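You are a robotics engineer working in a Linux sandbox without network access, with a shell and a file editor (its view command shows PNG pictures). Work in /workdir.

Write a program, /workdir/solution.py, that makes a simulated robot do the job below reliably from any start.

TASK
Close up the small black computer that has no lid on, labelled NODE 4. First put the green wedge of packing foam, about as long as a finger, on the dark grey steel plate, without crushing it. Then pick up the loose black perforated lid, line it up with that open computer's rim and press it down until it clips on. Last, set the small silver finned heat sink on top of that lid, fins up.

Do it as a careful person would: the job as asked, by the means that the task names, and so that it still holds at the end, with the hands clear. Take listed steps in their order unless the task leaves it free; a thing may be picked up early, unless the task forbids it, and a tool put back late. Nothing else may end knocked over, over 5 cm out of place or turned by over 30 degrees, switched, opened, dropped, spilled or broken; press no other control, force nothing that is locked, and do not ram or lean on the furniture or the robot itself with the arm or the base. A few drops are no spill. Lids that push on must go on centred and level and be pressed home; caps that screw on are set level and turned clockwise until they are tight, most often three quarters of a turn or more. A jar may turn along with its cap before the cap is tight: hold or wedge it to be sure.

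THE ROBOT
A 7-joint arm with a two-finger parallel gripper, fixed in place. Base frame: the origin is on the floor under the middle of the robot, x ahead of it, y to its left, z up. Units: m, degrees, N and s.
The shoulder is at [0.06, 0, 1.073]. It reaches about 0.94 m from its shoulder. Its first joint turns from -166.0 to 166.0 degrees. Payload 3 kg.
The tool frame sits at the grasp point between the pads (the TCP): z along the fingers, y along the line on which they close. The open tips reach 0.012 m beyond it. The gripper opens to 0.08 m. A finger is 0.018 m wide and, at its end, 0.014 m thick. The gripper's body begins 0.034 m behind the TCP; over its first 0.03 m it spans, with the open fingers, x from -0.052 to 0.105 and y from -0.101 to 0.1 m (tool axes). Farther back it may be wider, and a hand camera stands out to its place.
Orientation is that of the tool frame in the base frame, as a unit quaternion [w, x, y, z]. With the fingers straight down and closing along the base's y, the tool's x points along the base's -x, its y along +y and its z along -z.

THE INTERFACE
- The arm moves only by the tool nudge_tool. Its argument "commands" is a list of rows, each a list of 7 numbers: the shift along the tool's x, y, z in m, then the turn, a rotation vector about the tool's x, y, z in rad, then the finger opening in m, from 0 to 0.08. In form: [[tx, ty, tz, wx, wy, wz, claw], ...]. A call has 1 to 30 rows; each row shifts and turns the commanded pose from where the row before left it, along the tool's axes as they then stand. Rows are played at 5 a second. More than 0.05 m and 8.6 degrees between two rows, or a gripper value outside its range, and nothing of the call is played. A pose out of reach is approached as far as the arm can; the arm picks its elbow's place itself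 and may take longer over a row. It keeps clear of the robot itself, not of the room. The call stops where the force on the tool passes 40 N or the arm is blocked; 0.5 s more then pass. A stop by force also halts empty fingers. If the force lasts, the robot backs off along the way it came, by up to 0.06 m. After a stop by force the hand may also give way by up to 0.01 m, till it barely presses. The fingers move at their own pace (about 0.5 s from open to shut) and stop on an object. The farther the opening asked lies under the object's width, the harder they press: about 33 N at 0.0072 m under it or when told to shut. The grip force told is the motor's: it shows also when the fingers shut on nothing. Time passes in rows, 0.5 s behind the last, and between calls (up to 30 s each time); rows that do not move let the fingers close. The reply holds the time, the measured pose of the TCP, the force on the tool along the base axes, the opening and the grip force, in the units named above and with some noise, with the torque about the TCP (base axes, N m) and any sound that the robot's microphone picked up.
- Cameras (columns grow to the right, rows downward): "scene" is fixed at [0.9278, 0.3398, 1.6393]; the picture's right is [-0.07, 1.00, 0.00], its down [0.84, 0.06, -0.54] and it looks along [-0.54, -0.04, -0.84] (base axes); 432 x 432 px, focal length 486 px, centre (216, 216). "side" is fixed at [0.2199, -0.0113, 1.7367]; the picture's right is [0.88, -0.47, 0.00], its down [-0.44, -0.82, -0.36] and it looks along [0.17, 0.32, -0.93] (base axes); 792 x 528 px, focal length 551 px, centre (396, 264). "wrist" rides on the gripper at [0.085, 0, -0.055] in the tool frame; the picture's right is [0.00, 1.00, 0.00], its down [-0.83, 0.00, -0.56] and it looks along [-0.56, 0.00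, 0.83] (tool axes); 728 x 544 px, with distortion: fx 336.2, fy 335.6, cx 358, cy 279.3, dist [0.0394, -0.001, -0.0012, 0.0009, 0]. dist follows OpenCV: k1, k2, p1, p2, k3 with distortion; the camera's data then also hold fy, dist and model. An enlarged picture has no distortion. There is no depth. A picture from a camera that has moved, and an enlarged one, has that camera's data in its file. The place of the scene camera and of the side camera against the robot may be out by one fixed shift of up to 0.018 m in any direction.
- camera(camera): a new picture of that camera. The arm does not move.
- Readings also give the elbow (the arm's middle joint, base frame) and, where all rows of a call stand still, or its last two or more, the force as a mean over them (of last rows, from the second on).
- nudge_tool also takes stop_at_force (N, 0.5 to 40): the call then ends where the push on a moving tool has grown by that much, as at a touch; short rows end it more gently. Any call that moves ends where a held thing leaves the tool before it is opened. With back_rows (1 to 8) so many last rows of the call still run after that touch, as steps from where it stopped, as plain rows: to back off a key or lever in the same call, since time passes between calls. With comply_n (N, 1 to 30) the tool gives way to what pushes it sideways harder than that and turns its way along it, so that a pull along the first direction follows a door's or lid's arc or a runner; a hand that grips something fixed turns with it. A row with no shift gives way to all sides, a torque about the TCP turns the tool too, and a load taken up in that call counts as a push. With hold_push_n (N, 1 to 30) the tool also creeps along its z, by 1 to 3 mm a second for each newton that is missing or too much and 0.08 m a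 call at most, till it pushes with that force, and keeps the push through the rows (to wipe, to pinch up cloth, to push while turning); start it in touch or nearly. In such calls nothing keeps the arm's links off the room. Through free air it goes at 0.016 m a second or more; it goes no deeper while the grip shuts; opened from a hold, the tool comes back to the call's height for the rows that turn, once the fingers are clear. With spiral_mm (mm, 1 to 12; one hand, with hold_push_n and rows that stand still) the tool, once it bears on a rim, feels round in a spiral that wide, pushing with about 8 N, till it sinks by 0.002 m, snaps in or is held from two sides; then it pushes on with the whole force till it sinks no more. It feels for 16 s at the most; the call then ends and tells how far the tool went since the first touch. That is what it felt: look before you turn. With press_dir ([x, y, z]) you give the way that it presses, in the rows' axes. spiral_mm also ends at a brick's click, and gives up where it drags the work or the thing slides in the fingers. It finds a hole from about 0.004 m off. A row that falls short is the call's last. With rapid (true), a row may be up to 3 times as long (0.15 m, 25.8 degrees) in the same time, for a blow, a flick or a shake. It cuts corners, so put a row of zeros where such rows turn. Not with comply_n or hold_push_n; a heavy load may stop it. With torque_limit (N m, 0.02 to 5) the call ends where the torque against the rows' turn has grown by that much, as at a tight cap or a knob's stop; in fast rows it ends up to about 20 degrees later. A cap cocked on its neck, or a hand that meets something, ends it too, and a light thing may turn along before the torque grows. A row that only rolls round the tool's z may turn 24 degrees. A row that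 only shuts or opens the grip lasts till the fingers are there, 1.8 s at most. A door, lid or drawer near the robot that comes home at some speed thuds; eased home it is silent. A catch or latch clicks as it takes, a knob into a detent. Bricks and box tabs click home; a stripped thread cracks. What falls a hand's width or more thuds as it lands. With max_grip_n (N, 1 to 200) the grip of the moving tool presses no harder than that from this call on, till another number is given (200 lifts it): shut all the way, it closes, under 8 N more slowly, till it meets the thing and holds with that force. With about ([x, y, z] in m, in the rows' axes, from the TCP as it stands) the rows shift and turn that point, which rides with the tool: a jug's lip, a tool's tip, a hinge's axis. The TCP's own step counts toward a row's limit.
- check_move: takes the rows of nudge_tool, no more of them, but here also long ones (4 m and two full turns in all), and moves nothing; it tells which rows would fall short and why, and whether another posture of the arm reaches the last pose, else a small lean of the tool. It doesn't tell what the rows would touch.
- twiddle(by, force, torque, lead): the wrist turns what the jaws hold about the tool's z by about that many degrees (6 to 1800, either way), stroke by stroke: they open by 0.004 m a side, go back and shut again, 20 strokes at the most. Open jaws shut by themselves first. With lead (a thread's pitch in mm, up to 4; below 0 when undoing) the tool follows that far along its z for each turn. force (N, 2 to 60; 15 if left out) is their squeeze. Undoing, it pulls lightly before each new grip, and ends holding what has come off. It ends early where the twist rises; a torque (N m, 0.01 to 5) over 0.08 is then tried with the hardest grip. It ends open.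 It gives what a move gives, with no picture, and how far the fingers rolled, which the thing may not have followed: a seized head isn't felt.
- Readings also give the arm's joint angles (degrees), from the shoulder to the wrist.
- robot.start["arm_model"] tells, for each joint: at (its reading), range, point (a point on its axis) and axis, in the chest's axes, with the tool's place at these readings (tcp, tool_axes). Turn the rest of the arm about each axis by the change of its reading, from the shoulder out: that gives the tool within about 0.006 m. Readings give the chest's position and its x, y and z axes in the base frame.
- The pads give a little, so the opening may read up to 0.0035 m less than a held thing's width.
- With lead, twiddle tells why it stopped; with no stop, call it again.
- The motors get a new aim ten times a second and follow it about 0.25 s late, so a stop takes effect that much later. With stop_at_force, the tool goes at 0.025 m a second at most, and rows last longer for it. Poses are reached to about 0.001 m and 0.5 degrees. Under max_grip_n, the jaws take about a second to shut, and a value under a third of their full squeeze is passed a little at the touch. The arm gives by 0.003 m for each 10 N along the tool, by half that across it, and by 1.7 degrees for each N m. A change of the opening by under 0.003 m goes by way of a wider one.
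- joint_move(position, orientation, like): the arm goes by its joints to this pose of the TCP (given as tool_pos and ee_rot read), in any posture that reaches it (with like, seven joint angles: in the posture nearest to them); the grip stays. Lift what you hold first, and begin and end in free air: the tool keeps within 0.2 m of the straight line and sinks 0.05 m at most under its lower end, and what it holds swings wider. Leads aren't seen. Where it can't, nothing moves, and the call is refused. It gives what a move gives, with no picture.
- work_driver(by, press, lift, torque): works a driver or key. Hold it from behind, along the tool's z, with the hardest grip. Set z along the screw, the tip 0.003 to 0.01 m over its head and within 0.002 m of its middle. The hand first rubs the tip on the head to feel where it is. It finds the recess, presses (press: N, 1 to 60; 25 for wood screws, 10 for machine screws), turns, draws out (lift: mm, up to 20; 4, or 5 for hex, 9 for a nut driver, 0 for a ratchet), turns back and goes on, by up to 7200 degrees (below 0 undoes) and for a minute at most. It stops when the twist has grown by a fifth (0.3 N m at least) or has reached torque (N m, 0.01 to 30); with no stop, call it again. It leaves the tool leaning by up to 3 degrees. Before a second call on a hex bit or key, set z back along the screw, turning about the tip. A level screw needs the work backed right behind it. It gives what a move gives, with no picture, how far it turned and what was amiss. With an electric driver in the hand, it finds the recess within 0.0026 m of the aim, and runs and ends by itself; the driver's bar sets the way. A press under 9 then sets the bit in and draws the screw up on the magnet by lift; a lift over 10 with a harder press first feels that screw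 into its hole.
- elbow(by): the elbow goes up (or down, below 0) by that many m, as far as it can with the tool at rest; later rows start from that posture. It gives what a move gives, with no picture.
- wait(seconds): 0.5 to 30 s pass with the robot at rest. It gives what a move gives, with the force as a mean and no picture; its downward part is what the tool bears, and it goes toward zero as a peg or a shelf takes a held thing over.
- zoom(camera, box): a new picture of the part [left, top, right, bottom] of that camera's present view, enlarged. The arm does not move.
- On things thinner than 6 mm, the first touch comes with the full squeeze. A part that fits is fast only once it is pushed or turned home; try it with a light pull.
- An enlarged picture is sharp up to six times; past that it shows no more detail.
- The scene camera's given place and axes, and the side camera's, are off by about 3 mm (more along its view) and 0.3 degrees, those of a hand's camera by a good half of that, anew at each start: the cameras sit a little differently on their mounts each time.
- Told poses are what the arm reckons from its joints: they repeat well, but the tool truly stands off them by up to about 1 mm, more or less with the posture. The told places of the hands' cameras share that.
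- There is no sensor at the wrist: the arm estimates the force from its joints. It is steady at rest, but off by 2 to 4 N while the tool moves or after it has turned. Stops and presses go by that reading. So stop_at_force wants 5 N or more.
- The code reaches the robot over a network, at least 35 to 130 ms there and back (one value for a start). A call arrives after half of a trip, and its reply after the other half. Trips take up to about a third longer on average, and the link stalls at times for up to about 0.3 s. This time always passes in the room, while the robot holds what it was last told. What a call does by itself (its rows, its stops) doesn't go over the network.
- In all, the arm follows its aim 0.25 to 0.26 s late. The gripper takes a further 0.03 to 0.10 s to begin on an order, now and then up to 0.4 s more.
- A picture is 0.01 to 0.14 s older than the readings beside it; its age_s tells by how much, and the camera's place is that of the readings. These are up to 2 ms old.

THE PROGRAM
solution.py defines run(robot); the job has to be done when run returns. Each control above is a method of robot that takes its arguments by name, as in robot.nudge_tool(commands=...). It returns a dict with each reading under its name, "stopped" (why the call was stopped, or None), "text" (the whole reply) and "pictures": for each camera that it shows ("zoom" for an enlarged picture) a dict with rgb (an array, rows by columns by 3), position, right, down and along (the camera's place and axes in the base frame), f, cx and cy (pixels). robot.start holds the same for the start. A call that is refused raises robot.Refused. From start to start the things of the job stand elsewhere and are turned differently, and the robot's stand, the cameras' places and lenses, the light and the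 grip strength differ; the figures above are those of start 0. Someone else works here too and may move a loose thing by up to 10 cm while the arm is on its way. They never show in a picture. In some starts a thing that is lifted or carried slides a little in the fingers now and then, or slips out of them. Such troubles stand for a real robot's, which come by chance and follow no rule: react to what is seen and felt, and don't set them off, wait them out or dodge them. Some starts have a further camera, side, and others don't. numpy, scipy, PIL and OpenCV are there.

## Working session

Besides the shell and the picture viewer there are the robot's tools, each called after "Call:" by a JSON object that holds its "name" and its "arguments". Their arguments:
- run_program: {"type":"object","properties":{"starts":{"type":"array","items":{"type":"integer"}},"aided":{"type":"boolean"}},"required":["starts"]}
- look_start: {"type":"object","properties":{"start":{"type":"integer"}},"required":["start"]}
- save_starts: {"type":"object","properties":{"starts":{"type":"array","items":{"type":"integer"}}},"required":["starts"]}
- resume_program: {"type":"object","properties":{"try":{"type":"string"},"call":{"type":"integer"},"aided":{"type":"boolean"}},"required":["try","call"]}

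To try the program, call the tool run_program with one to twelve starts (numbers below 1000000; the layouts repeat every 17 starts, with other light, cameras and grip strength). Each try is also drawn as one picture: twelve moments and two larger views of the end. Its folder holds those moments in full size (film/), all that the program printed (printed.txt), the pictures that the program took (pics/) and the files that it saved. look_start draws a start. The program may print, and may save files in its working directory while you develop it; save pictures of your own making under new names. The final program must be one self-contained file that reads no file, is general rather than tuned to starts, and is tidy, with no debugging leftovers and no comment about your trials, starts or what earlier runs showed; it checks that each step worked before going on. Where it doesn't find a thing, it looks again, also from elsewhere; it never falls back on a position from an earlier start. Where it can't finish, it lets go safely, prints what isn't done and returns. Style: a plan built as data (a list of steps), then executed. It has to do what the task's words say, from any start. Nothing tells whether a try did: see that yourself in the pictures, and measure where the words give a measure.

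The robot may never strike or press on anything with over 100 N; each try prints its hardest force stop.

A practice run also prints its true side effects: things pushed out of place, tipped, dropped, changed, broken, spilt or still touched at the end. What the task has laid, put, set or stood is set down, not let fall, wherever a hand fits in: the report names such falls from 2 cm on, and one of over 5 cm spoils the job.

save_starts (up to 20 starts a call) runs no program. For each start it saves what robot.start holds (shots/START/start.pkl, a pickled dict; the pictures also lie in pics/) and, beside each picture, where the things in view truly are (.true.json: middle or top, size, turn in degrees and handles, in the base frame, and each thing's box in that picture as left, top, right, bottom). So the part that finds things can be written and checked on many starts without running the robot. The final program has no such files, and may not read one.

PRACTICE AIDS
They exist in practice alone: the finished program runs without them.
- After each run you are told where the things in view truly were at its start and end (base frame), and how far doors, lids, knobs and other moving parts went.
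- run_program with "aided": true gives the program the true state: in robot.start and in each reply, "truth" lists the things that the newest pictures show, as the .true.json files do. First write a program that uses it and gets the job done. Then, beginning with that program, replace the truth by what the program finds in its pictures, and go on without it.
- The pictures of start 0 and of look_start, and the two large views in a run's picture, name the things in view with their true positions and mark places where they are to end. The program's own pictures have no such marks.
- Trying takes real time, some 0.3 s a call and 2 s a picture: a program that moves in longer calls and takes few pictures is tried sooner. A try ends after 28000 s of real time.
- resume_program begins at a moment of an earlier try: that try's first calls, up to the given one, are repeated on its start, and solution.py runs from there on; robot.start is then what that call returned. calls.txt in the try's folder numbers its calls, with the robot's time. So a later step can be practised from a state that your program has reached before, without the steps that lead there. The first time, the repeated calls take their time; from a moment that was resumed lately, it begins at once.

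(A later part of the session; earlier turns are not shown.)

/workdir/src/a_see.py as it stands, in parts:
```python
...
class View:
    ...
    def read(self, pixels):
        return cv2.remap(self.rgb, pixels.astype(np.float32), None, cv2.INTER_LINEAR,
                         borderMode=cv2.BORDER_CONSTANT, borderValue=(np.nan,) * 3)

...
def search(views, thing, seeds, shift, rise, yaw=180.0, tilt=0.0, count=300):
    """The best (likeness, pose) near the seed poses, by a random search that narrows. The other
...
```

Call:
{"name": "run_program", "arguments": {"starts": [805,809,810], "aided": true}}

```text
start 805: the program ran to its end; ended at 257 s after 142 calls; force stops 0; side effects: none; picture: runs/081_start805/film.png
truly, at the start (base frame, m): foam wedge middle [0.696, 0.34, 0.835], turned -91.0 degrees; steel plate middle [0.335, 0.125, 0.782], turned 120.0 degrees; studded computer middle [0.71, 0.333, 0.817], turned 87.0 degrees; heat sink middle [0.584, 0.537, 0.785], turned -51.0 degrees; black computer lid middle [0.43, 0.3, 0.782], turned -90.0 degrees
truly, at the end (base frame, m): foam wedge middle [0.342, 0.121, 0.794], turned 171.0 degrees; steel plate middle [0.335, 0.125, 0.782], turned 120.0 degrees; studded computer middle [0.711, 0.333, 0.817], turned 87.0 degrees; heat sink middle [0.711, 0.331, 0.838], turned -3.0 degrees; black computer lid middle [0.711, 0.333, 0.831], turned -93.0 degrees; router power plug middle [0.673, 0.41, 0.813], turned -92.0 degrees; mini router middle [0.712, 0.427, 0.817], turned -92.0 degrees; adapter lead plug middle [0.752, 0.296, 0.813], turned 87.0 degrees
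truly, parts that move: node 2 cooling fan turns from 0 (shut) to 360 (open) degrees: -0 at the start, -0 to -0 on the way, -0 at the end; node 4 power button slides from 0 (shut) to 1 (open) mm: -0 at the start, -0 to -0 on the way, -0 at the end; router reset button slides from 0 (shut) to 1 (open) mm: -0 at the start, -0 to -0 on the way, -0 at the end; node 3 power button slides from 0 (shut) to 1 (open) mm: -0 at the start, -0 to -0 on the way, -0 at the end; power strip switch turns from -11 (shut) to 11 (open) degrees: -11 at the start, -11 to -11 on the way, -11 at the end; node 1 cooling fan turns from 0 (shut) to 360 (open) degrees: -0 at the start, -0 to -0 on the way, -0 at the end
  SB 84 the heat sink does not stay where it was seen
  SB 100 the heat sink does not stay where it was seen
  SB 116 the heat sink does not stay where it was seen
Done: the wedge is on the plate, the lid is clipped on and the heat sink stands on it.
clock 254.2 calls 140 bench 0.7795 lens [ 1.4289  0.1468 -0.5704]

start 809: the program ran to its end; ended at 137 s after 90 calls; force stops 0; side effects: none; picture: runs/081_start809/film.png
truly, at the start (base frame, m): foam wedge middle [0.696, 0.29, 0.835], turned -91.0 degrees; steel plate middle [0.424, -0.003, 0.782], turned 10.0 degrees; studded computer middle [0.71, 0.283, 0.817], turned 87.0 degrees; heat sink middle [0.394, 0.618, 0.785], turned 154.0 degrees; black computer lid middle [0.43, 0.25, 0.782], turned -90.0 degrees; router power plug middle [0.672, 0.36, 0.813], turned -92.0 degrees; mini router middle [0.711, 0.377, 0.817], turned -92.0 degrees; black computer lid middle [0.72, 0.465, 0.831], turned 88.0 degrees; studded computer middle [0.72, 0.465, 0.817], turned 88.0 degrees; adapter lead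 plug middle [0.751, 0.246, 0.813], turned 87.0 degrees
truly, at the end (base frame, m): foam wedge middle [0.433, -0.013, 0.794], turned -125.0 degrees; steel plate middle [0.424, -0.003, 0.782], turned 10.0 degrees; studded computer middle [0.711, 0.283, 0.817], turned 87.0 degrees; heat sink middle [0.711, 0.281, 0.838], turned 177.0 degrees; black computer lid middle [0.711, 0.283, 0.83], turned -93.0 degrees; router power plug middle [0.673, 0.36, 0.813], turned -92.0 degrees; mini router middle [0.712, 0.377, 0.817], turned -92.0 degrees; adapter lead plug middle [0.752, 0.246, 0.813], turned 87.0 degrees; black computer lid middle [0.721, 0.465, 0.831], turned 88.0 degrees
truly, parts that move: node 3 power button slides from 0 (shut) to 1 (open) mm: -0 at the start, -0 to -0 on the way, -0 at the end; node 2 cooling fan turns from 0 (shut) to 360 (open) degrees: -0 at the start, -0 to -0 on the way, -0 at the end; node 4 power button slides from 0 (shut) to 1 (open) mm: -0 at the start, -0 to -0 on the way, -0 at the end; router reset button slides from 0 (shut) to 1 (open) mm: -0 at the start, -0 to -0 on the way, -0 at the end
Done: the wedge is on the plate, the lid is clipped on and the heat sink stands on it.
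clock 133.6 calls 88 bench 0.7790 lens [ 3.5756  1.6316 -6.5637]

start 810: the program ran to its end; ended at 144 s after 112 calls; force stops 0; side effects: none; picture: runs/081_start810/film.png
truly, at the start (base frame, m): foam wedge middle [0.39, -0.696, 0.835], turned 179.0 degrees; steel plate middle [-0.004, -0.581, 0.782], turned -158.0 degrees; studded computer middle [0.383, -0.71, 0.817], turned -3.0 degrees; heat sink middle [0.282, -0.487, 0.785], turned 47.0 degrees; black computer lid middle [0.35, -0.43, 0.782], turned 180.0 degrees; foam crumb middle [0.202, -0.588, 0.781], turned 131.0 degrees; node 4 power button middle [0.336, -0.689, 0.82], slid to -0.0 (shut 0.0, open 0.001); memory card middle [0.341, -0.708, 0.809], turned 87.0 degrees; router power plug middle [0.459, -0.672, 0.813], turned 178.0 degrees; adapter lead plug middle [0.346, -0.751, 0.813], turned -3.0 degrees; mini router middle [0.477, -0.711, 0.817], turned 178.0 degrees; torn card scrap middle [0.145, -0.758, 0.783], its own corners [[0.184, -0.752, 0.783], [0.14, -0.721, 0.791], [0.11, -0.769, 0.786], [0.153, -0.798, 0.784]], 100% lying open
truly, at the end (base frame, m): foam wedge middle [0.002, -0.586, 0.794], turned 145.0 degrees; steel plate middle [-0.004, -0.581, 0.782], turned -158.0 degrees; studded computer middle [0.383, -0.71, 0.817], turned -3.0 degrees; heat sink middle [0.38, -0.711, 0.838], turned 88.0 degrees; black computer lid middle [0.382, -0.71, 0.83], turned 177.0 degrees; router power plug middle [0.459, -0.673, 0.813], turned 178.0 degrees
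truly, parts that move: node 4 power button slides from 0 (shut) to 1 (open) mm: -0 at the start, -0 to -0 on the way, -0 at the end; router reset button slides from 0 (shut) to 1 (open) mm: -0 at the start, -0 to -0 on the way, -0 at the end; node 3 power button slides from 0 (shut) to 1 (open) mm: -0 at the start, -0 to -0 on the way, -0 at the end; node 2 cooling fan turns from 0 (shut) to 360 (open) degrees: -0 at the start, -0 to -0 on the way, -0 at the end; test key slides from 0 (shut) to 2 (open) mm: -0 at the start, -0 to -0 on the way, -0 at the end
Done: the wedge is on the plate, the lid is clipped on and the heat sink stands on it.
clock 140.6 calls 110 bench 0.7795 lens [ 0.2057 -0.7952 -0.8139]
```

```bash
cd /workdir && sed -n '/== pick_sink/,$p' runs/081_start805/log.txt | grep -v "^spot_sink" | cut -c1-200 | head -50; echo; sed -n '/== seat_lid/,/== check_lid/p' runs/081_start809/log.txt | cut -c1-260; cat dev/seat.py
```

```text
== pick_sink
  #68 camera {'camera': 'scene'}
  #69 zoom {'camera': 'scene', 'box': [127, 276, 281, 431]}
  #70 zoom {'camera': 'scene', 'box': [208, 277, 362, 431]}
  #71 104.3 nudge 10  [0.5858, 0.5362, 0.9178] F [0.7, -1.8, 2.1] w 0.08 0.2 q [64, 50, -27, 71, 23, 65, -5]   
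  #72 camera {'camera': 'wrist'}
measure_sink -> Pose([0.5856 0.5376 0.785 ] yaw 39.0 tilt 0.0) t1.4
  #73 109.4 nudge 15  [0.5851, 0.5373, 0.8252] F [1.7, -0.7, 2.1] w 0.08 0.0 q [54, 55, -12, 72, 12, 55, -89]   
  #74 camera {'camera': 'wrist'}
measure_sink -> Pose([0.5835 0.5374 0.785 ] yaw 39.0 tilt 0.0) t1.2
  #75 114.6 nudge 17  [0.583, 0.5377, 0.8244] F [0.1, -3.2, 1.1] w 0.08 0.1 q [64, 58, -26, 71, 27, 57, -5]   
  #76 camera {'camera': 'wrist'}
measure_sink -> Pose([0.5868 0.538  0.785 ] yaw 39.0 tilt 0.0) t1.4
  #77 120.1 nudge 17  [0.5869, 0.5375, 0.8353] F [2.1, 0.5, 1.3] w 0.08 0.0 q [53, 54, -11, 72, 10, 55, -88]   
  #78 camera {'camera': 'wrist'}
measure_sink -> Pose([0.5832 0.5375 0.785 ] yaw 39.0 tilt 0.0) t1.3
  #79 125.5 nudge 17  [0.583, 0.5377, 0.8252] F [-0.4, -2.8, 0.3] w 0.08 0.1 q [63, 57, -25, 72, 26, 56, -5]   
  #80 camera {'camera': 'wrist'}
measure_sink -> Pose([0.5861 0.5384 0.785 ] yaw 39.0 tilt 0.0) t1.4
  #81 130.9 nudge 17  [0.5857, 0.5385, 0.8245] F [2.3, -1.1, 2.5] w 0.08 0.2 q [53, 55, -11, 71, 11, 55, -88]   
  #82 camera {'camera': 'wrist'}
measure_sink -> Pose([0.5797 0.5424 0.785 ] yaw 39.0 tilt 0.0) t1.4
  #83 136.4 nudge 17  [0.5796, 0.5424, 0.8252] F [-0.8, -1.1, 0.9] w 0.08 0.1 q [64, 57, -26, 72, 26, 56, -5]   
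  #84 camera {'camera': 'wrist'}
measure_sink -> Pose([0.5865 0.538  0.785 ] yaw 38.0 tilt 0.0) t1.3
!! Setback('the heat sink does not stay where it was seen')
== recover
  #85 138.8 nudge 2  [0.5797, 0.5424, 0.8253] F [-0.8, -0.5, 1.4] w 0.08 0.1 q [64, 57, -26, 72, 26, 56, -5]   
  #86 140.4 nudge 5  [0.5797, 0.5428, 0.8603] F [0.3, -1.9, 0.7] w 0.08 0.0 q [64, 54, -26, 72, 25, 59, -4]   
== pick_sink
  #87 141.6 nudge 3  [0.5861, 0.5379, 0.9173] F [0.8, -0.6, 0.5] w 0.08 0.1 q [65, 51, -29, 70, 24, 65, -4]   
  #88 camera {'camera': 'wrist'}
measure_sink -> Pose([0.586  0.5375 0.785 ] yaw 39.0 tilt 0.0) t1.4
  #89 146.8 nudge 16  [0.5865, 0.5376, 0.8247] F [1.3, -0.3, 1.2] w 0.08 0.2 q [54, 55, -12, 71, 12, 55, -88]   
  #90 camera {'camera': 'wrist'}
measure_sink -> Pose([0.5797 0.543  0.785 ] yaw 39.0 tilt 0.0) t1.5
  #91 152.3 nudge 17  [0.5791, 0.5429, 0.8252] F [-1.2, -1.7, 0.6] w 0.08 0.0 q [64, 58, -26, 71, 26, 57, -5]   
  #92 camera {'camera': 'wrist'}
measure_sink -> Pose([0.5866 0.5386 0.785 ] yaw 39.0 tilt 0.0) t1.4
  #93 157.6 nudge 16  [0.5869, 0.539, 0.835] F [1.2, 0.3, 1.3] w 0.08 0.0 q [54, 54, -12, 71, 12, 56, -89]   
  #94 camera {'camera': 'wrist'}
measure_sink -> Pose([0.583  0.5376 0.785 ] yaw 39.0 tilt 0.0) t1.2
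  #95 162.8 nudge 17  [0.5827, 0.5376, 0.8247] F [-0.8, -1.9, 1.2] w 0.08 0.1 q [64, 58, -27, 72, 28, 57, -6]   
  #96 camera {'camera': 'wrist'}
measure_sink -> Pose([0.5871 0.5386 0.785 ] yaw 39.0 tilt 0.0) t1.7
  #97 168.5 nudge 17  [0.587, 0.5385, 0.8349] F [1.0, 0.3, -0.7] w 0.08 0.1 q [54, 54, -12, 71, 11, 56, -89]   
  #98 camera {'camera': 'wrist'}
measure_sink -> Pose([0.5832 0.5377 0.785 ] yaw 39.0 tilt 0.0) t1.5
  #99 174.1 nudge 17  [0.5824, 0.5377, 0.8247] F [-0.3, -4.1, 0.1] w 0.08 0.1 q [64, 57, -26, 72, 27, 56, -5]   
  #100 camera {'camera': 'wrist'}

== seat_lid
  #48 70.6 nudge 5  [0.5209, 0.2919, 0.824] F [-1.0, -0.3, -1.7] w 0.066 28.8 q [30, 24, 2, 128, -2, 29, -54]    L=[0.521, 0.293, 0.814, -92.0, 0.0]
  #49 72.7 nudge 8  [0.7108, 0.2811, 0.8656] F [-1.3, 2.0, -0.1] w 0.066 28.5 q [22, 42, 1, 88, -1, 50, -63]    L=[0.711, 0.282, 0.855, -93.0, 0.0]
  #50 camera {'camera': 'wrist'}
refine -> [0.9180, Pose([0.7108 0.2817 0.8553] yaw 87.1 tilt 0.2)] t0.0
  #51 camera {'camera': 'wrist'}
refine -> [0.8788, Pose([0.7106 0.2826 0.8175] yaw 86.9 tilt 0.0)] t0.0
  #52 73.9 nudge 2  [0.7109, 0.2823, 0.8476] F [-1.4, 1.7, -1.3] w 0.066 29.0 q [24, 44, 0, 87, 0, 49, -64]    L=[0.711, 0.283, 0.837, -93.0, 0.0]
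  #53 76.5 nudge 13 {'stop_at_force': 6} [0.7109, 0.2824, 0.8421] F [-0.4, -1.1, 0.9] w 0.066 28.8 q [23, 44, 0, 87, 0, 48, -64]  the row's line, as far along as the tool got   L=[0.711, 0.283, 0.832, -93.0, 0.0]
  #54 78.2 nudge 6 {'hold_push_n': 24} [0.7125, 0.2831, 0.8407] F [-4.8, -2.6, 23.2] w 0.066 29.3 q [23, 45, 0, 87, 0, 48, -64]    C=[0.712, 0.284, 0.816, 87.0, 0.0] L=[0.712, 0.284, 0.83, -93.0, 0.0]
  #55 80.0 nudge 6 {'hold_push_n': 2} [0.7109, 0.2825, 0.8412] F [-1.3, -1.8, 3.0] w 0.066 28.7 q [23, 44, 0, 87, 0, 48, -64]    C=[0.711, 0.283, 0.817, 87.0, 0.0] L=[0.711, 0.283, 0.831, -93.0, 0.0]
  #56 81.0 nudge 2  [0.7108, 0.2825, 0.8413] F [-1.2, -1.5, 1.1] w 0.066 29.3 q [23, 44, 0, 87, 0, 48, -64]   
  #57 82.3 nudge 2  [0.7108, 0.2825, 0.8412] F [-0.9, -1.7, 0.5] w 0.08 0.0 q [23, 44, 0, 87, 0, 48, -64]  snap  L=[0.711, 0.283, 0.83, -93.0, 0.0]
  #58 83.3 nudge 2  [0.711, 0.2824, 0.859] F [-0.4, -1.3, 0.7] w 0.08 0.0 q [23, 42, 0, 88, 0, 50, -64]   
== press_lid_home
  #59 84.7 nudge 2  [0.711, 0.2824, 0.859] F [-0.4, -1.3, 0.8] w 0.0338 0.1 q [23, 42, 0, 88, 0, 50, -64]   
  #60 90.9 nudge 28 {'stop_at_force': 24} [0.7115, 0.2824, 0.8449] F [-0.5, -0.3, 8.4] w 0.0338 0.1 q [23, 44, 0, 87, 0, 49, -64]    C=[0.712, 0.283, 0.817, 87.0, 0.0]
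  #61 92.6 nudge 6 {'hold_push_n': 24} [0.7127, 0.2829, 0.8448] F [-6.4, -4.3, 24.4] w 0.0338 0.1 q [23, 44, 0, 87, 0, 49, -64]    C=[0.713, 0.284, 0.816, 87.0, 0.0] L=[0.712, 0.284, 0.83, -93.0, 0.0]
  #62 94.4 nudge 6 {'hold_push_n': 2} [0.7112, 0.2818, 0.8448] F [0.2, 0.4, 2.4] w 0.0338 0.1 q [23, 44, 0, 88, 0, 48, -64]    C=[0.711, 0.283, 0.817, 87.0, 0.0] L=[0.711, 0.283, 0.83, -93.0, 0.0]
  #63 95.8 nudge 4  [0.7108, 0.2815, 0.8938] F [0.7, 0.5, -0.8] w 0.0338 0.0 q [23, 39, 1, 87, 0, 53, -64]   
  #64 96.9 nudge 2  [0.7107, 0.2818, 0.8938] F [0.9, 0.3, -0.8] w 0.0795 0.1 q [23, 39, 1, 87, 0, 53, -64]   
== check_lid
import glob,re,sys,numpy as np
R=[]
for f in sorted(sum([glob.glob('runs/%s/log.txt'%a) for a in sys.argv[1:]],[])):
    L=open(f).read().split('\n'); sec=''
    z=lambda x:eval(re.search(r'(\[[-0-9., ]+\]) F',x).group(1))[2]*1000-800
    h=lambda x:'S' if ' snap' in x else 'P' if ' pop' in x else ''
    for i,l in enumerate(L):
        if l.startswith('=='): sec=l
        if sec=='== seat_lid' and "'hold_push_n': 24" in l:
            top=[k for k in range(i+1,min(i+12,len(L))) if "'hold_push_n': 24" in L[k]]
            R.append((z(L[i-1]),'%.1f%s>%.1f%s>%.1f%s'%(z(L[i-1]),h(L[i-1]),z(l),h(l),z(L[i+1]),h(L[i+1]))+(' top %.1f%s>%.1f'%(z(L[top[0]-1]),h(L[top[0]-1])+h(L[top[0]]).lower(),z(L[top[0]+1])) if top and '!!' not in ''.join(L[i:top[0]]) else '')))
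print(*[r[1] for r in sorted(R)],sep=' | ')
```

```bash
cd /workdir && cat > dev/peek.py <<'E'
def run(robot):
    r = robot.start
    print('PEEK', r['clock'], r['tool_pos'], r['wrist_force'], r['width'], r.get('heard'), (r.get('stopped') or '')[-60:],
          [(t['name'][:8], t['centre'], t['tilt']) for t in r.get('truth') or [] if t['name'] in ('black computer lid', 'studded computer')][:2])
E
cp dev/peek.py solution.py
```

```text
(no output)
```

Call:
{"name": "resume_program", "arguments": {"try": "080_start809", "call": 53, "aided": true}}

```text
start 809: the program ran to its end; ended at 77 s after 0 calls; force stops 0; side effects: pc4/cap is still touched; picture: runs/082_start809/film.png
truly, at the start (base frame, m): foam wedge middle [0.696, 0.29, 0.835], turned -91.0 degrees; steel plate middle [0.424, -0.003, 0.782], turned 10.0 degrees; studded computer middle [0.71, 0.283, 0.817], turned 87.0 degrees; heat sink middle [0.394, 0.618, 0.785], turned 154.0 degrees; black computer lid middle [0.43, 0.25, 0.782], turned -90.0 degrees; router power plug middle [0.672, 0.36, 0.813], turned -92.0 degrees; mini router middle [0.711, 0.377, 0.817], turned -92.0 degrees; black computer lid middle [0.72, 0.465, 0.831], turned 88.0 degrees; studded computer middle [0.72, 0.465, 0.817], turned 88.0 degrees; adapter lead plug middle [0.751, 0.246, 0.813], turned 87.0 degrees
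truly, at the end (base frame, m): foam wedge middle [0.434, -0.01, 0.794], turned -126.0 degrees; steel plate middle [0.424, -0.003, 0.782], turned 10.0 degrees; studded computer middle [0.711, 0.283, 0.817], turned 87.0 degrees; heat sink middle [0.394, 0.618, 0.785], turned 154.0 degrees; black computer lid middle [0.711, 0.283, 0.832], turned -93.0 degrees; memory card middle [0.709, 0.241, 0.809], turned 177.0 degrees; node 4 power button middle [0.689, 0.236, 0.82], slid to -0.0 (shut 0.0, open 0.001); adapter lead plug middle [0.751, 0.247, 0.813], turned 87.0 degrees; router power plug middle [0.672, 0.36, 0.813], turned -92.0 degrees; mini router middle [0.711, 0.377, 0.817], turned -92.0 degrees; adapter lead plug middle [0.789, 0.336, 0.813], turned -92.0 degrees; clear computer lid middle [0.831, 0.313, 0.828], turned -92.0 degrees; fan-cooled computer middle [0.83, 0.303, 0.817], turned -92.0 degrees; node 2 cooling fan middle [0.832, 0.321, 0.823], turned to -0.0 degrees (shut 0.0, open 360.0); foam board middle [0.801, 0.384, 0.792], turned -90.0 degrees; adapter lead plug middle [0.762, 0.429, 0.813], turned 88.0 degrees
truly, parts that move: node 2 cooling fan turns from 0 (shut) to 360 (open) degrees: -0 at the start, -0 to -0 on the way, -0 at the end; node 4 power button slides from 0 (shut) to 1 (open) mm: -0 at the start, -0 to -0 on the way, -0 at the end
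PEEK 77.3 [0.7113, 0.2837, 0.8423] [-0.5, -0.7, 1.4] 0.066 None ose now lies on the row's line, as far along as the tool got [('studded ', [0.711, 0.283, 0.817], 0), ('black co', [0.711, 0.283, 0.832], 0)]
```

Call:
{"name": "resume_program", "arguments": {"try": "080_start809", "call": 54, "aided": true}}

```text
start 809: the program ran to its end; ended at 79 s after 0 calls; force stops 0; side effects: pc4 is still touched; pc4/cap is still touched; picture: runs/083_start809/film.png
truly, at the start (base frame, m): foam wedge middle [0.696, 0.29, 0.835], turned -91.0 degrees; steel plate middle [0.424, -0.003, 0.782], turned 10.0 degrees; studded computer middle [0.71, 0.283, 0.817], turned 87.0 degrees; heat sink middle [0.394, 0.618, 0.785], turned 154.0 degrees; black computer lid middle [0.43, 0.25, 0.782], turned -90.0 degrees; router power plug middle [0.672, 0.36, 0.813], turned -92.0 degrees; mini router middle [0.711, 0.377, 0.817], turned -92.0 degrees; black computer lid middle [0.72, 0.465, 0.831], turned 88.0 degrees; studded computer middle [0.72, 0.465, 0.817], turned 88.0 degrees; adapter lead plug middle [0.751, 0.246, 0.813], turned 87.0 degrees
truly, at the end (base frame, m): foam wedge middle [0.434, -0.01, 0.794], turned -126.0 degrees; steel plate middle [0.424, -0.003, 0.782], turned 10.0 degrees; studded computer middle [0.712, 0.284, 0.816], turned 87.0 degrees; heat sink middle [0.394, 0.618, 0.785], turned 154.0 degrees; black computer lid middle [0.712, 0.284, 0.83], turned -93.0 degrees; memory card middle [0.71, 0.242, 0.809], turned 177.0 degrees; node 4 power button middle [0.691, 0.237, 0.82], slid to -0.0 (shut 0.0, open 0.001); adapter lead plug middle [0.753, 0.247, 0.813], turned 87.0 degrees; router power plug middle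 [0.672, 0.36, 0.813], turned -92.0 degrees; mini router middle [0.711, 0.377, 0.817], turned -92.0 degrees; adapter lead plug middle [0.789, 0.337, 0.813], turned -92.0 degrees; clear computer lid middle [0.831, 0.313, 0.828], turned -92.0 degrees; fan-cooled computer middle [0.831, 0.303, 0.817], turned -92.0 degrees; node 2 cooling fan middle [0.832, 0.321, 0.823], turned to -0.0 degrees (shut 0.0, open 360.0); foam board middle [0.802, 0.384, 0.792], turned -90.0 degrees; adapter lead plug middle [0.762, 0.429, 0.813], turned 88.0 degrees
truly, parts that move: node 4 power button slides from 0 (shut) to 1 (open) mm: -0 at the start, -0 to -0 on the way, -0 at the end; node 2 cooling fan turns from 0 (shut) to 360 (open) degrees: -0 at the start, -0 to -0 on the way, -0 at the end
PEEK 79.1 [0.7125, 0.2842, 0.8408] [-5.1, -2.3, 24.0] 0.066 None  [('studded ', [0.712, 0.284, 0.816], 0), ('black co', [0.712, 0.284, 0.83], 0)]
```

Call:
{"name": "resume_program", "arguments": {"try": "080_start809", "call": 55, "aided": true}}

```text
start 809: the program ran to its end; ended at 81 s after 0 calls; force stops 0; side effects: pc4 is still touched; pc4/cap is still touched; picture: runs/084_start809/film.png
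truly, at the start (base frame, m): foam wedge middle [0.696, 0.29, 0.835], turned -91.0 degrees; steel plate middle [0.424, -0.003, 0.782], turned 10.0 degrees; studded computer middle [0.71, 0.283, 0.817], turned 87.0 degrees; heat sink middle [0.394, 0.618, 0.785], turned 154.0 degrees; black computer lid middle [0.43, 0.25, 0.782], turned -90.0 degrees; router power plug middle [0.672, 0.36, 0.813], turned -92.0 degrees; mini router middle [0.711, 0.377, 0.817], turned -92.0 degrees; black computer lid middle [0.72, 0.465, 0.831], turned 88.0 degrees; studded computer middle [0.72, 0.465, 0.817], turned 88.0 degrees; adapter lead plug middle [0.751, 0.246, 0.813], turned 87.0 degrees
truly, at the end (base frame, m): foam wedge middle [0.434, -0.01, 0.794], turned -126.0 degrees; steel plate middle [0.424, -0.003, 0.782], turned 10.0 degrees; studded computer middle [0.711, 0.284, 0.817], turned 87.0 degrees; heat sink middle [0.394, 0.618, 0.785], turned 154.0 degrees; black computer lid middle [0.71, 0.283, 0.831], turned -93.0 degrees; memory card middle [0.709, 0.242, 0.809], turned 177.0 degrees; node 4 power button middle [0.69, 0.237, 0.82], slid to -0.0 (shut 0.0, open 0.001); adapter lead plug middle [0.752, 0.247, 0.813], turned 87.0 degrees; router power plug middle [0.672, 0.36, 0.813], turned -92.0 degrees; mini router middle [0.711, 0.377, 0.817], turned -92.0 degrees; adapter lead plug middle [0.789, 0.337, 0.813], turned -92.0 degrees; clear computer lid middle [0.831, 0.313, 0.828], turned -92.0 degrees; fan-cooled computer middle [0.831, 0.303, 0.817], turned -92.0 degrees; node 2 cooling fan middle [0.832, 0.321, 0.823], turned to -0.0 degrees (shut 0.0, open 360.0); foam board middle [0.802, 0.384, 0.792], turned -90.0 degrees; adapter lead plug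 middle [0.762, 0.429, 0.813], turned 88.0 degrees
truly, parts that move: node 4 power button slides from 0 (shut) to 1 (open) mm: -0 at the start, -0 to -0 on the way, -0 at the end; node 2 cooling fan turns from 0 (shut) to 360 (open) degrees: -0 at the start, -0 to -0 on the way, -0 at the end
PEEK 80.9 [0.7109, 0.2838, 0.8412] [-1.3, -1.4, 1.6] 0.066 None  [('studded ', [0.711, 0.284, 0.817], 0), ('black co', [0.71, 0.283, 0.831], 0)]
```

Call:
{"name": "resume_program", "arguments": {"try": "080_start809", "call": 57, "aided": true}}

```text
start 809: the program ran to its end; ended at 83 s after 0 calls; force stops 0; side effects: none; picture: runs/085_start809/film.png
truly, at the start (base frame, m): foam wedge middle [0.696, 0.29, 0.835], turned -91.0 degrees; steel plate middle [0.424, -0.003, 0.782], turned 10.0 degrees; studded computer middle [0.71, 0.283, 0.817], turned 87.0 degrees; heat sink middle [0.394, 0.618, 0.785], turned 154.0 degrees; black computer lid middle [0.43, 0.25, 0.782], turned -90.0 degrees; router power plug middle [0.672, 0.36, 0.813], turned -92.0 degrees; mini router middle [0.711, 0.377, 0.817], turned -92.0 degrees; black computer lid middle [0.72, 0.465, 0.831], turned 88.0 degrees; studded computer middle [0.72, 0.465, 0.817], turned 88.0 degrees; adapter lead plug middle [0.751, 0.246, 0.813], turned 87.0 degrees
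truly, at the end (base frame, m): foam wedge middle [0.434, -0.01, 0.794], turned -126.0 degrees; steel plate middle [0.424, -0.003, 0.782], turned 10.0 degrees; studded computer middle [0.711, 0.284, 0.817], turned 87.0 degrees; heat sink middle [0.394, 0.618, 0.785], turned 154.0 degrees; black computer lid middle [0.711, 0.283, 0.832], turned -93.0 degrees; memory card middle [0.709, 0.241, 0.809], turned 177.0 degrees; node 4 power button middle [0.69, 0.237, 0.82], slid to -0.0 (shut 0.0, open 0.001); adapter lead plug middle [0.752, 0.247, 0.813], turned 87.0 degrees; router power plug middle [0.672, 0.36, 0.813], turned -92.0 degrees; mini router middle [0.711, 0.377, 0.817], turned -92.0 degrees; adapter lead plug middle [0.789, 0.337, 0.813], turned -92.0 degrees; clear computer lid middle [0.831, 0.313, 0.828], turned -92.0 degrees; fan-cooled computer middle [0.831, 0.303, 0.817], turned -92.0 degrees; node 2 cooling fan middle [0.832, 0.321, 0.823], turned to -0.0 degrees (shut 0.0, open 360.0); foam board middle [0.802, 0.384, 0.792], turned -90.0 degrees; adapter lead plug middle [0.762, 0.429, 0.813], turned 88.0 degrees
truly, parts that move: node 4 power button slides from 0 (shut) to 1 (open) mm: -0 at the start, -0 to -0 on the way, -0 at the end; node 2 cooling fan turns from 0 (shut) to 360 (open) degrees: -0 at the start, -0 to -0 on the way, -0 at the end
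PEEK 83.2 [0.7106, 0.2837, 0.842] [-1.3, -1.4, 0.7] 0.08 snap  [('studded ', [0.711, 0.284, 0.817], 0), ('black co', [0.711, 0.283, 0.832], 0)]
```

```bash
cd /workdir && cat > dev/rel.py <<'E'
import glob,re,sys,numpy as np
for f in sorted(sum([glob.glob('runs/%s/log.txt'%a) for a in sys.argv[1:]],[])):
    L=open(f).read().split('\n'); sec=''
    def z(x):
        m=re.search(r'(\[[-0-9., ]+\]) F',x); return eval(m.group(1))[2]*1000-800 if m else float('nan')
    h=lambda x:'S' if ' snap' in x else 'P' if ' pop' in x else ' '
    for i,l in enumerate(L):
        if l.startswith('=='): sec=l
        if sec=='== seat_lid' and "'hold_push_n': 24" in l:
            seq=[]
            for x in L[i-1:]:
                if x.startswith(('==','!!')): break
                seq.append('%.1f%s'%(z(x),h(x)))
            lid=re.findall(r'L=\[([^\]]*)\]','\n'.join(L)); C=re.findall(r'C=\[([^\]]*)\]','\n'.join(L))
            mv=np.linalg.norm(np.array(eval(C[-1]))[:2]-np.array(eval(C[0]))[:2])*1000 if C else -1
            print(f[5:-8].ljust(14),*seq,'| lid',eval(lid[-1])[2] if lid else None,'case moved %.0f'%mv)
E
python3 dev/rel.py '04[3-9]*' '05*' '06*' '07[09]*' '081*'
```

```text
043_start201   42.0  40.7S 40.9  40.9  39.9  57.9  | lid 0.831 case moved 2
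043_start202   41.9  40.5S 41.0  41.0  40.4  58.6  | lid 0.831 case moved 1
043_start203   44.9  43.0S 43.2  43.2  42.7  60.6  | lid 0.831 case moved 1
043_start204   41.9  40.8S 41.0  41.0  41.0  58.7  | lid 0.831 case moved 2
043_start205   42.5  41.0S 41.4  41.8  41.9  59.9  | lid 0.831 case moved 1
043_start206   42.8  40.9S 41.2  41.3  41.2  59.3  | lid 0.831 case moved 1
043_start207   41.9  40.7S 40.8  40.9  40.8  58.6  | lid 0.831 case moved 2
043_start208   41.7  40.1  40.7  40.6  39.4S 57.4  | lid 0.83 case moved 1
043_start209   42.4  40.7  41.2  41.2  41.1S 59.9  | lid 0.83 case moved 3
043_start210   41.0  39.7S 40.0  40.4  40.5  58.6  | lid 0.831 case moved 2
043_start211   41.8  40.6  40.9  40.9  40.9S 59.8  | lid 0.83 case moved 3
044_start212   43.5  41.8S 42.1  42.1  41.1  59.5  | lid 0.831 case moved 0
044_start213   42.1  40.5S 40.7  40.7  39.5  57.4  | lid 0.831 case moved 1
044_start214   42.5  41.0S 41.2  41.2  40.2  58.7  | lid 0.831 case moved 2
044_start215   42.3  40.7  41.0  41.1  41.1S 59.1  | lid 0.83 case moved 1
044_start216   42.0  40.5S 40.7  40.7  39.6  57.7  | lid 0.831 case moved 1
044_start217   42.0  40.1S 40.3  40.4  40.3  58.7  | lid 0.831 case moved 1
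044_start229   42.4  40.7S 40.9  40.9  40.9  59.2  | lid 0.831 case moved 2
044_start301   42.5  41.2S 41.3  41.3  41.3  58.9  | lid 0.831 case moved 1
044_start302   43.2  41.7S 41.9  42.0  41.9  60.1  | lid 0.831 case moved 1
044_start303   42.1  40.9S 41.0  41.0  41.0  59.3  | lid 0.831 case moved 2
044_start304   42.0  40.4S 40.6  40.6  40.6  56.3  | lid 0.831 case moved 2
044_start305   42.7  41.2  41.6  41.6  40.5S 58.7  | lid 0.83 case moved 2
045_start212   43.3  41.6S 42.1  42.1  42.1  60.5  | lid 0.831 case moved 1
045_start213   41.7  40.6S 40.5  40.6  40.6  59.2  | lid 0.831 case moved 1
045_start230   42.1  40.6S 40.8  40.8  39.8  58.1  | lid 0.831 case moved 1
046_start402   41.2  39.9S 40.0  40.1  40.0  58.4  | lid 0.831 case moved 1
046_start403   41.7  40.1S 40.2  40.3  40.6  59.6  | lid 0.831 case moved 1
046_start404   41.8  40.5S 40.6  40.6  38.8  57.0  | lid 0.831 case moved 3
046_start405   42.5  41.2S 41.5  41.9  42.4  60.8  | lid 0.831 case moved 1
046_start406   42.0  40.1  40.7  40.6  39.6S 57.1  | lid 0.83 case moved 2
047_start411   42.1  40.5S 40.9  41.0  40.7  58.3  | lid 0.831 case moved 6
052_start501   43.2  41.6S 41.8  41.8  41.4  59.1  | lid 0.831 case moved 2
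052_start502   42.1  40.5S 40.9  40.9  40.9  59.2  | lid 0.831 case moved 1
052_start503   41.9  40.0S 40.4  40.9  41.0  59.1  | lid 0.831 case moved 0
052_start504   42.9  40.7S 41.0  41.0  40.9  58.7  | lid 0.831 case moved 2
052_start505   41.7  40.3  40.9  41.1  40.3S 58.4  | lid 0.83 case moved 4
052_start506   42.4  41.2S 41.9  42.7  43.1  61.7  | lid 0.831 case moved 1
052_start507   42.0  40.6S 40.7  40.7  40.7  58.9  | lid 0.831 case moved 2
052_start508   42.1  40.6S 40.8  40.7  39.7  58.1  | lid 0.831 case moved 1
052_start509   43.6  42.0S 42.3  42.3  42.2  60.3  | lid 0.831 case moved 2
052_start510   42.1  40.6S 40.8  40.9  39.7  57.7  | lid 0.831 case moved 1
052_start511   42.2  40.6S 40.9  41.4  41.4  60.0  | lid 0.831 case moved 1
052_start512   43.6  41.6S 42.0  42.1  42.0  59.6  | lid 0.831 case moved 1
053_start421   42.8  41.6S 41.8  41.8  41.8  59.6  | lid 0.831 case moved 1
053_start422   42.5  40.7S 41.4  42.2  42.9  60.2  | lid 0.831 case moved 1
053_start423   44.2  40.5S 40.6  40.6  39.7  58.0  | lid 0.831 case moved 2
053_start424   42.3  40.5S 40.8  40.8  39.8  57.8  | lid 0.831 case moved 1
056_start426   42.4  41.1S 41.3  41.7  42.6  60.1  | lid 0.831 case moved 1
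058_start601   44.4  42.4S 42.7  42.7  42.7  61.3  | lid 0.831 case moved 2
058_start611   43.5  40.3S 40.7  40.7  40.7  58.4  | lid 0.831 case moved 1
063_start601   41.4  40.4S 41.3P | lid 0.831 case moved 4
063_start601   41.4  40.4  41.4  | lid 0.831 case moved 4
063_start601   41.4  40.6  41.4  | lid 0.831 case moved 4
063_start601   41.4  40.5  41.6  | lid 0.831 case moved 4
063_start601   44.2  42.0S 42.2  42.2  40.9  58.9  | lid 0.831 case moved 4
064_start601   41.4  40.4S 41.4P | lid 0.832 case moved 2
064_start601   41.2  40.6  41.3  41.4  41.0  58.8  | lid 0.832 case moved 2
065_start613   42.1  40.5S 40.8  40.8  39.9  58.2  | lid 0.831 case moved 1
065_start614   41.9  40.6S 40.6  40.7P 40.7S 59.3  | lid 0.83 case moved 1
065_start615   42.0  40.1S 40.4  40.5  39.1  57.2  | lid 0.831 case moved 3
065_start616   42.0  40.4S 40.9  40.9  40.8  58.3  | lid 0.831 case moved 1
065_start617   42.4  40.9S 41.1  41.1  39.6  57.0  | lid 0.831 case moved 1
065_start618   41.9  40.5S 40.8  40.8  41.0  58.9  | lid 0.831 case moved 4
065_start619   41.4  39.5S 39.7  39.8  38.9  57.4  | lid 0.831 case moved 1
065_start620   42.4  40.9S 41.0  41.1  40.9  58.5  | lid 0.831 case moved 1
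065_start621   42.4  40.8S 40.9  41.0  40.6  58.7  | lid 0.831 case moved 1
065_start622   42.5  40.9S 41.0  41.1  40.1  59.0  | lid 0.831 case moved 0
065_start623   42.0  40.4S 40.9  41.2  40.8  58.7  | lid 0.831 case moved 1
065_start624   42.6  41.1  41.3  41.5  41.3S 58.7  | lid 0.83 case moved 9
079_start621   42.3  40.9S 41.1  41.2  41.4  59.0  | lid 0.831 case moved 1
079_start623   42.2  40.5S 40.7  40.9  39.4  56.8  | lid 0.831 case moved 1
079_start702   42.1  40.7S 41.0  41.0  40.9  59.6  | lid 0.831 case moved 1
079_start706   42.6  40.7S 41.1  41.1  39.7  57.8  | lid 0.831 case moved 1
079_start730   41.3  40.1  40.2  40.3  40.4S 57.8  | lid 0.83 case moved 1
079_start735   41.7  40.1  40.9  41.1  40.0S 58.2  | lid 0.83 case moved 3
079_start736   42.6  40.9S 41.1  41.1  39.9  58.3  | lid 0.831 case moved 2
079_start737   41.9  40.5S 40.8  41.1  41.3  59.0  | lid 0.831 case moved 2
079_start738   45.0  41.4S 41.7  41.8  41.8  59.7  | lid 0.831 case moved 1
079_start739   42.1  40.3S 40.6  41.1  41.1  59.1  | lid 0.831 case moved 1
081_start805   42.3  40.7S 40.8  40.8  40.8  58.4  | lid 0.831 case moved 1
081_start809   42.1  40.7  41.2  41.3  41.2S 59.0  | lid 0.83 case moved 1
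081_start810   41.8  40.2S 40.4P 40.4  39.1S 57.4  | lid 0.83 case moved 0
```

```bash
cd /workdir && cat > dev/peek2.py <<'E'
def show(r):
    print('PEEK', r['clock'], r['tool_pos'], r['wrist_force'], r['width'], r.get('heard'), (r.get('stopped') or '')[-20:],
          [(t['name'][:8], t['centre']) for t in r.get('truth') or [] if t['name'] in ('black computer lid', 'studded computer')][:2])
def run(robot):
    show(robot.start)
    show(robot.nudge_tool(commands=[[0,0,0,0,0,0,0.08]]*2))
    show(robot.nudge_tool(commands=[[0,0,-0.018,0,0,0,0.08],[0,0,0,0,0,0,0.08]]))
E
cp dev/peek2.py solution.py; sed -n '/== seat_lid/,/== check_lid/p' runs/064_start601/log.txt | cut -c1-220 | grep nudge;  sed -n '/== seat_lid/,/== check_lid/p' runs/065_start624/log.txt | cut -c1-250 | grep nudge
```

```text
  #1 126.7 nudge 2  [0.7128, 0.3324, 0.8649] F [-1.4, -1.1, 0.5] w 0.0658 35.1 q [12, 48, 20, 79, -18, 56, -51]    L=[0.713, 0.333, 0.856, -92.0, 0.0]
  #4 128.0 nudge 2  [0.7084, 0.3326, 0.8468] F [-1.8, -1.0, -0.3] w 0.0658 34.9 q [13, 49, 19, 80, -19, 54, -49]    L=[0.709, 0.333, 0.838, -93.0, 0.0]
  #5 130.7 nudge 14 {'stop_at_force': 6} [0.7083, 0.3326, 0.8414] F [0.1, -0.3, 0.1] w 0.0658 34.9 q [12, 50, 19, 81, -19, 53, -49]  the row's line, as far along as the tool got   C=[0.708, 0.333, 0.817, 87.0, 0.0] L=[0.
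  #6 132.5 nudge 6 {'hold_push_n': 24} [0.7092, 0.3332, 0.8404] F [-4.2, -3.1, 24.0] w 0.0658 35.3 q [13, 50, 19, 80, -19, 53, -49]  snap  C=[0.709, 0.334, 0.816, 87.0, 0.0] L=[0.709, 0.334, 0.831, -93.0, 0.0]
  #7 134.3 nudge 6 {'hold_push_n': 2} [0.7083, 0.3322, 0.8414] F [1.8, 0.4, 1.7] w 0.0658 34.9 q [12, 50, 19, 81, -19, 52, -49]  pop  C=[0.709, 0.333, 0.817, 87.0, 0.0] L=[0.709, 0.333, 0.832, -93.0, 0.0]
  #8 135.1 nudge 1  [0.7082, 0.332, 0.8413] F [1.9, 0.1, 1.8] w 0.0658 35.0 q [12, 50, 19, 81, -19, 52, -49]    L=[0.708, 0.333, 0.832, -93.0, 0.0]
  #9 135.9 nudge 1  [0.7082, 0.3319, 0.8413] F [1.9, 0.1, 1.9] w 0.0658 35.3 q [12, 50, 19, 81, -19, 52, -49]   
  #10 136.7 nudge 1  [0.7082, 0.3319, 0.8413] F [1.7, -0.1, 2.2] w 0.0658 35.1 q [12, 50, 19, 81, -19, 52, -49]   
  #11 138.0 nudge 4  [0.708, 0.332, 0.8609] F [1.6, -1.2, -1.4] w 0.0658 34.7 q [12, 48, 20, 81, -18, 54, -50]    C=[0.708, 0.333, 0.817, 87.0, 0.0] L=[0.708, 0.333, 0.851, -93.0, 0.0]
  #12 139.1 nudge 2  [0.7085, 0.3333, 0.8639] F [1.0, -0.7, -1.9] w 0.0658 35.3 q [12, 48, 20, 80, -18, 55, -49]    L=[0.709, 0.334, 0.854, -94.0, 0.0]
  #15 140.4 nudge 2  [0.7082, 0.3312, 0.8466] F [1.4, -0.2, -1.2] w 0.0658 34.9 q [12, 49, 19, 81, -19, 53, -49]    L=[0.708, 0.332, 0.837, -93.0, 0.0]
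  #16 143.1 nudge 14 {'stop_at_force': 6} [0.7082, 0.3312, 0.8412] F [-1.6, -0.6, 1.1] w 0.0658 35.0 q [12, 50, 19, 81, -19, 52, -49]  the row's line, as far along as the tool got   C=[0.708, 0.332, 0.817, 87.0, 0.0] L=[
  #17 144.9 nudge 6 {'hold_push_n': 24} [0.7095, 0.3319, 0.8406] F [-5.4, -3.2, 23.6] w 0.0658 34.6 q [12, 50, 19, 80, -19, 52, -49]    C=[0.709, 0.333, 0.816, 87.0, 0.0] L=[0.71, 0.333, 0.831, -93.0, 0.0]
  #18 146.6 nudge 6 {'hold_push_n': 2} [0.7081, 0.3316, 0.8413] F [-0.6, -0.2, 2.5] w 0.0658 35.1 q [12, 50, 19, 81, -19, 52, -49]    C=[0.708, 0.332, 0.817, 87.0, 0.0] L=[0.708, 0.333, 0.832, -94.0, 0.0]
  #19 147.6 nudge 2  [0.708, 0.3316, 0.8414] F [-0.6, -0.2, 0.8] w 0.0658 35.0 q [13, 50, 19, 81, -19, 52, -49]   
  #20 148.8 nudge 2  [0.7079, 0.3317, 0.841] F [-0.7, -0.4, -0.1] w 0.0798 0.0 q [13, 50, 19, 81, -19, 52, -49]   
  #21 149.8 nudge 2  [0.7081, 0.3315, 0.8588] F [-0.2, -1.3, 0.4] w 0.0798 0.1 q [12, 48, 20, 81, -18, 54, -49]   
  #22 151.0 nudge 2  [0.708, 0.3316, 0.8593] F [-0.2, -1.6, 1.0] w 0.0341 0.1 q [12, 48, 20, 81, -18, 54, -49]   
  #23 152.4 nudge 4 {'stop_at_force': 6} [0.7083, 0.3329, 0.8514] F [0.2, 1.1, -0.8] w 0.0341 0.0 q [13, 49, 19, 81, -18, 53, -49]   
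  #24 155.3 nudge 13 {'stop_at_force': 6} [0.7083, 0.3329, 0.8463] F [0.3, -1.0, 0.6] w 0.0341 0.4 q [13, 49, 19, 81, -18, 53, -49]  the row's line, as far along as the tool got snap  C=[0.709, 0.333, 0.817, 87.0, 0.0] L
  #25 157.1 nudge 6 {'hold_push_n': 24} [0.7098, 0.3338, 0.846] F [-4.7, -3.6, 24.3] w 0.0346 1.8 q [13, 50, 19, 80, -18, 53, -49]    C=[0.71, 0.333, 0.816, 87.0, 0.0] L=[0.71, 0.334, 0.832, -93.0, 0.0]
  #26 158.9 nudge 6 {'hold_push_n': 2} [0.7089, 0.3329, 0.8463] F [-0.5, 1.1, 1.7] w 0.0341 0.0 q [13, 49, 19, 80, -18, 53, -49]    C=[0.709, 0.333, 0.817, 87.0, 0.0] L=[0.709, 0.333, 0.832, -93.0, 0.0]
  #27 160.3 nudge 4  [0.7088, 0.3329, 0.8947] F [-2.3, -0.7, -1.3] w 0.0341 0.1 q [12, 45, 20, 80, -17, 58, -50]    C=[0.709, 0.332, 0.817, 87.0, 0.0]
  #28 161.5 nudge 2  [0.7088, 0.3329, 0.8947] F [-2.4, -1.0, -1.4] w 0.0801 0.1 q [12, 45, 20, 80, -17, 58, -50]   
  #29 164.3 nudge 11  [0.4612, 0.2058, 1.1009] F [0.3, -2.8, -0.2] w 0.0801 0.1 q [-23, -9, 38, 121, 27, 88, -139]   
  #47 79.2 nudge 5  [0.3084, 0.5712, 0.8267] F [0.2, -0.1, 0.3] w 0.0661 24.1 q [47, 35, 20, 110, -19, 38, -98]    L=[0.307, 0.571, 0.816, -3.0, 0.0]
  #48 81.5 nudge 8  [0.3187, 0.7602, 0.8657] F [0.0, 0.7, 0.8] w 0.0661 24.0 q [64, 70, 19, 40, -19, 73, -101]    L=[0.318, 0.76, 0.855, -3.0, 0.0]
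  #51 83.0 nudge 2  [0.3183, 0.7609, 0.8479] F [0.6, 0.1, 0.7] w 0.0661 24.2 q [64, 71, 19, 39, -19, 72, -101]    L=[0.318, 0.761, 0.837, -3.0, 0.0]
  #52 85.7 nudge 13 {'stop_at_force': 6} [0.3183, 0.7615, 0.8426] F [1.1, -0.1, 1.2] w 0.0661 24.2 q [65, 74, 19, 35, -19, 73, -102]  the row's line, as far along as the tool got   C=[0.317, 0.761, 0.817, 177.0, 0.0] L=[0.318, 0.761, 0.832, -3.0, 0.0
  #53 87.5 nudge 6 {'hold_push_n': 24} [0.3187, 0.7623, 0.8411] F [-1.3, -2.8, 22.6] w 0.0661 23.9 q [65, 74, 18, 34, -19, 73, -102]    C=[0.318, 0.762, 0.816, 177.0, 0.0] L=[0.318, 0.762, 0.83, -3.0, 0.0]
  #54 89.3 nudge 6 {'hold_push_n': 2} [0.3189, 0.7612, 0.8413] F [1.6, 0.2, 2.7] w 0.0661 24.3 q [64, 73, 19, 36, -19, 73, -102]    C=[0.318, 0.761, 0.817, 177.0, 0.0] L=[0.318, 0.761, 0.831, -3.0, 0.0]
  #55 90.4 nudge 2  [0.318, 0.7605, 0.8415] F [0.1, 0.1, 0.7] w 0.0661 24.4 q [64, 73, 19, 37, -19, 72, -101]    L=[0.317, 0.76, 0.831, -3.0, 0.0]
  #56 91.8 nudge 2  [0.3181, 0.7609, 0.8413] F [-0.3, -0.1, 2.6] w 0.0798 0.0 q [64, 73, 19, 37, -19, 72, -101]  snap  C=[0.319, 0.768, 0.817, 178.0, 0.0] L=[0.318, 0.767, 0.83, -2.0, 0.0]
  #57 92.9 nudge 2  [0.3182, 0.7607, 0.8587] F [0.8, 0.8, -0.3] w 0.0802 0.1 q [64, 71, 19, 37, -18, 74, -101]   
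  #58 94.1 nudge 2  [0.3182, 0.7607, 0.8588] F [0.9, 0.8, -0.3] w 0.0334 0.1 q [64, 71, 19, 37, -18, 74, -101]   
  #59 95.3 nudge 3 {'stop_at_force': 6} [0.3176, 0.7614, 0.8534] F [-0.6, -0.7, -0.7] w 0.0334 0.1 q [64, 72, 19, 36, -18, 74, -102]   
  #60 98.4 nudge 14 {'stop_at_force': 6} [0.318, 0.7619, 0.8454] F [0.5, 0.1, 2.1] w 0.0334 0.3 q [65, 73, 19, 35, -18, 73, -102]  the row's line, as far along as the tool got   C=[0.319, 0.769, 0.817, 178.0, 0.0] L=[0.318, 0.768, 0.83, -2.0, 0.0]
  #61 100.2 nudge 6 {'hold_push_n': 24} [0.3185, 0.7623, 0.845] F [-2.1, -3.4, 24.2] w 0.0334 0.0 q [65, 74, 19, 35, -19, 73, -102]    C=[0.32, 0.77, 0.816, 178.0, 0.0] L=[0.319, 0.769, 0.83, -2.0, 0.0]
  #62 102.1 nudge 6 {'hold_push_n': 2} [0.3177, 0.7613, 0.8453] F [-0.3, -0.6, 2.0] w 0.0334 0.0 q [64, 73, 19, 36, -18, 73, -102]    C=[0.319, 0.769, 0.817, 178.0, 0.0] L=[0.318, 0.768, 0.83, -2.0, 0.0]
  #63 103.5 nudge 4  [0.3173, 0.7611, 0.8954] F [-0.1, 0.4, 1.7] w 0.0334 0.1 q [64, 69, 19, 37, -18, 77, -101]   
  #64 104.7 nudge 2  [0.3173, 0.7611, 0.8955] F [-0.2, 0.4, 1.5] w 0.0802 0.1 q [64, 69, 19, 37, -18, 77, -102]   
```

Call:
{"name": "resume_program", "arguments": {"try": "080_start809", "call": 55, "aided": true}}

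```text
start 809: the program ran to its end; ended at 83 s after 2 calls; force stops 0; side effects: none; picture: runs/086_start809/film.png
truly, at the start (base frame, m): foam wedge middle [0.696, 0.29, 0.835], turned -91.0 degrees; steel plate middle [0.424, -0.003, 0.782], turned 10.0 degrees; studded computer middle [0.71, 0.283, 0.817], turned 87.0 degrees; heat sink middle [0.394, 0.618, 0.785], turned 154.0 degrees; black computer lid middle [0.43, 0.25, 0.782], turned -90.0 degrees; router power plug middle [0.672, 0.36, 0.813], turned -92.0 degrees; mini router middle [0.711, 0.377, 0.817], turned -92.0 degrees; black computer lid middle [0.72, 0.465, 0.831], turned 88.0 degrees; studded computer middle [0.72, 0.465, 0.817], turned 88.0 degrees; adapter lead plug middle [0.751, 0.246, 0.813], turned 87.0 degrees
truly, at the end (base frame, m): foam wedge middle [0.434, -0.01, 0.794], turned -126.0 degrees; steel plate middle [0.424, -0.003, 0.782], turned 10.0 degrees; studded computer middle [0.711, 0.284, 0.817], turned 87.0 degrees; heat sink middle [0.394, 0.618, 0.785], turned 154.0 degrees; black computer lid middle [0.71, 0.283, 0.83], turned -93.0 degrees; node 4 power button middle [0.69, 0.237, 0.82], slid to -0.0 (shut 0.0, open 0.001); memory card middle [0.709, 0.241, 0.809], turned 177.0 degrees; adapter lead plug middle [0.752, 0.247, 0.813], turned 87.0 degrees; router reset button middle [0.718, 0.347, 0.819], slid to -0.0 (shut 0.0, open 0.001); router power plug middle [0.672, 0.36, 0.813], turned -92.0 degrees; mini router middle [0.711, 0.377, 0.817], turned -92.0 degrees; adapter lead plug middle [0.789, 0.337, 0.813], turned -92.0 degrees; clear computer lid middle [0.831, 0.313, 0.828], turned -92.0 degrees; fan-cooled computer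 middle [0.831, 0.303, 0.817], turned -92.0 degrees; node 2 cooling fan middle [0.832, 0.321, 0.823], turned to -0.0 degrees (shut 0.0, open 360.0); foam board middle [0.802, 0.384, 0.792], turned -90.0 degrees
truly, parts that move: node 4 power button slides from 0 (shut) to 1 (open) mm: -0 at the start, -0 to -0 on the way, -0 at the end; node 2 cooling fan turns from 0 (shut) to 360 (open) degrees: -0 at the start, -0 to -0 on the way, -0 at the end; router reset button slides from 0 (shut) to 1 (open) mm: -0 at the start, -0 to -0 on the way, -0 at the end
PEEK 80.9 [0.7109, 0.2838, 0.8412] [-1.3, -1.4, 1.6] 0.066 None  [('studded ', [0.711, 0.284, 0.817]), ('black co', [0.71, 0.283, 0.831])]
PEEK 82.2 [0.7109, 0.2838, 0.8412] [-1.3, -1.6, 0.8] 0.08 snap  [('studded ', [0.711, 0.284, 0.817]), ('black co', [0.71, 0.283, 0.83])]
PEEK 83.2 [0.7106, 0.2838, 0.8589] [-1.8, -0.7, 1.2] 0.08 None  [('studded ', [0.711, 0.284, 0.817]), ('black co', [0.71, 0.283, 0.83])]
```

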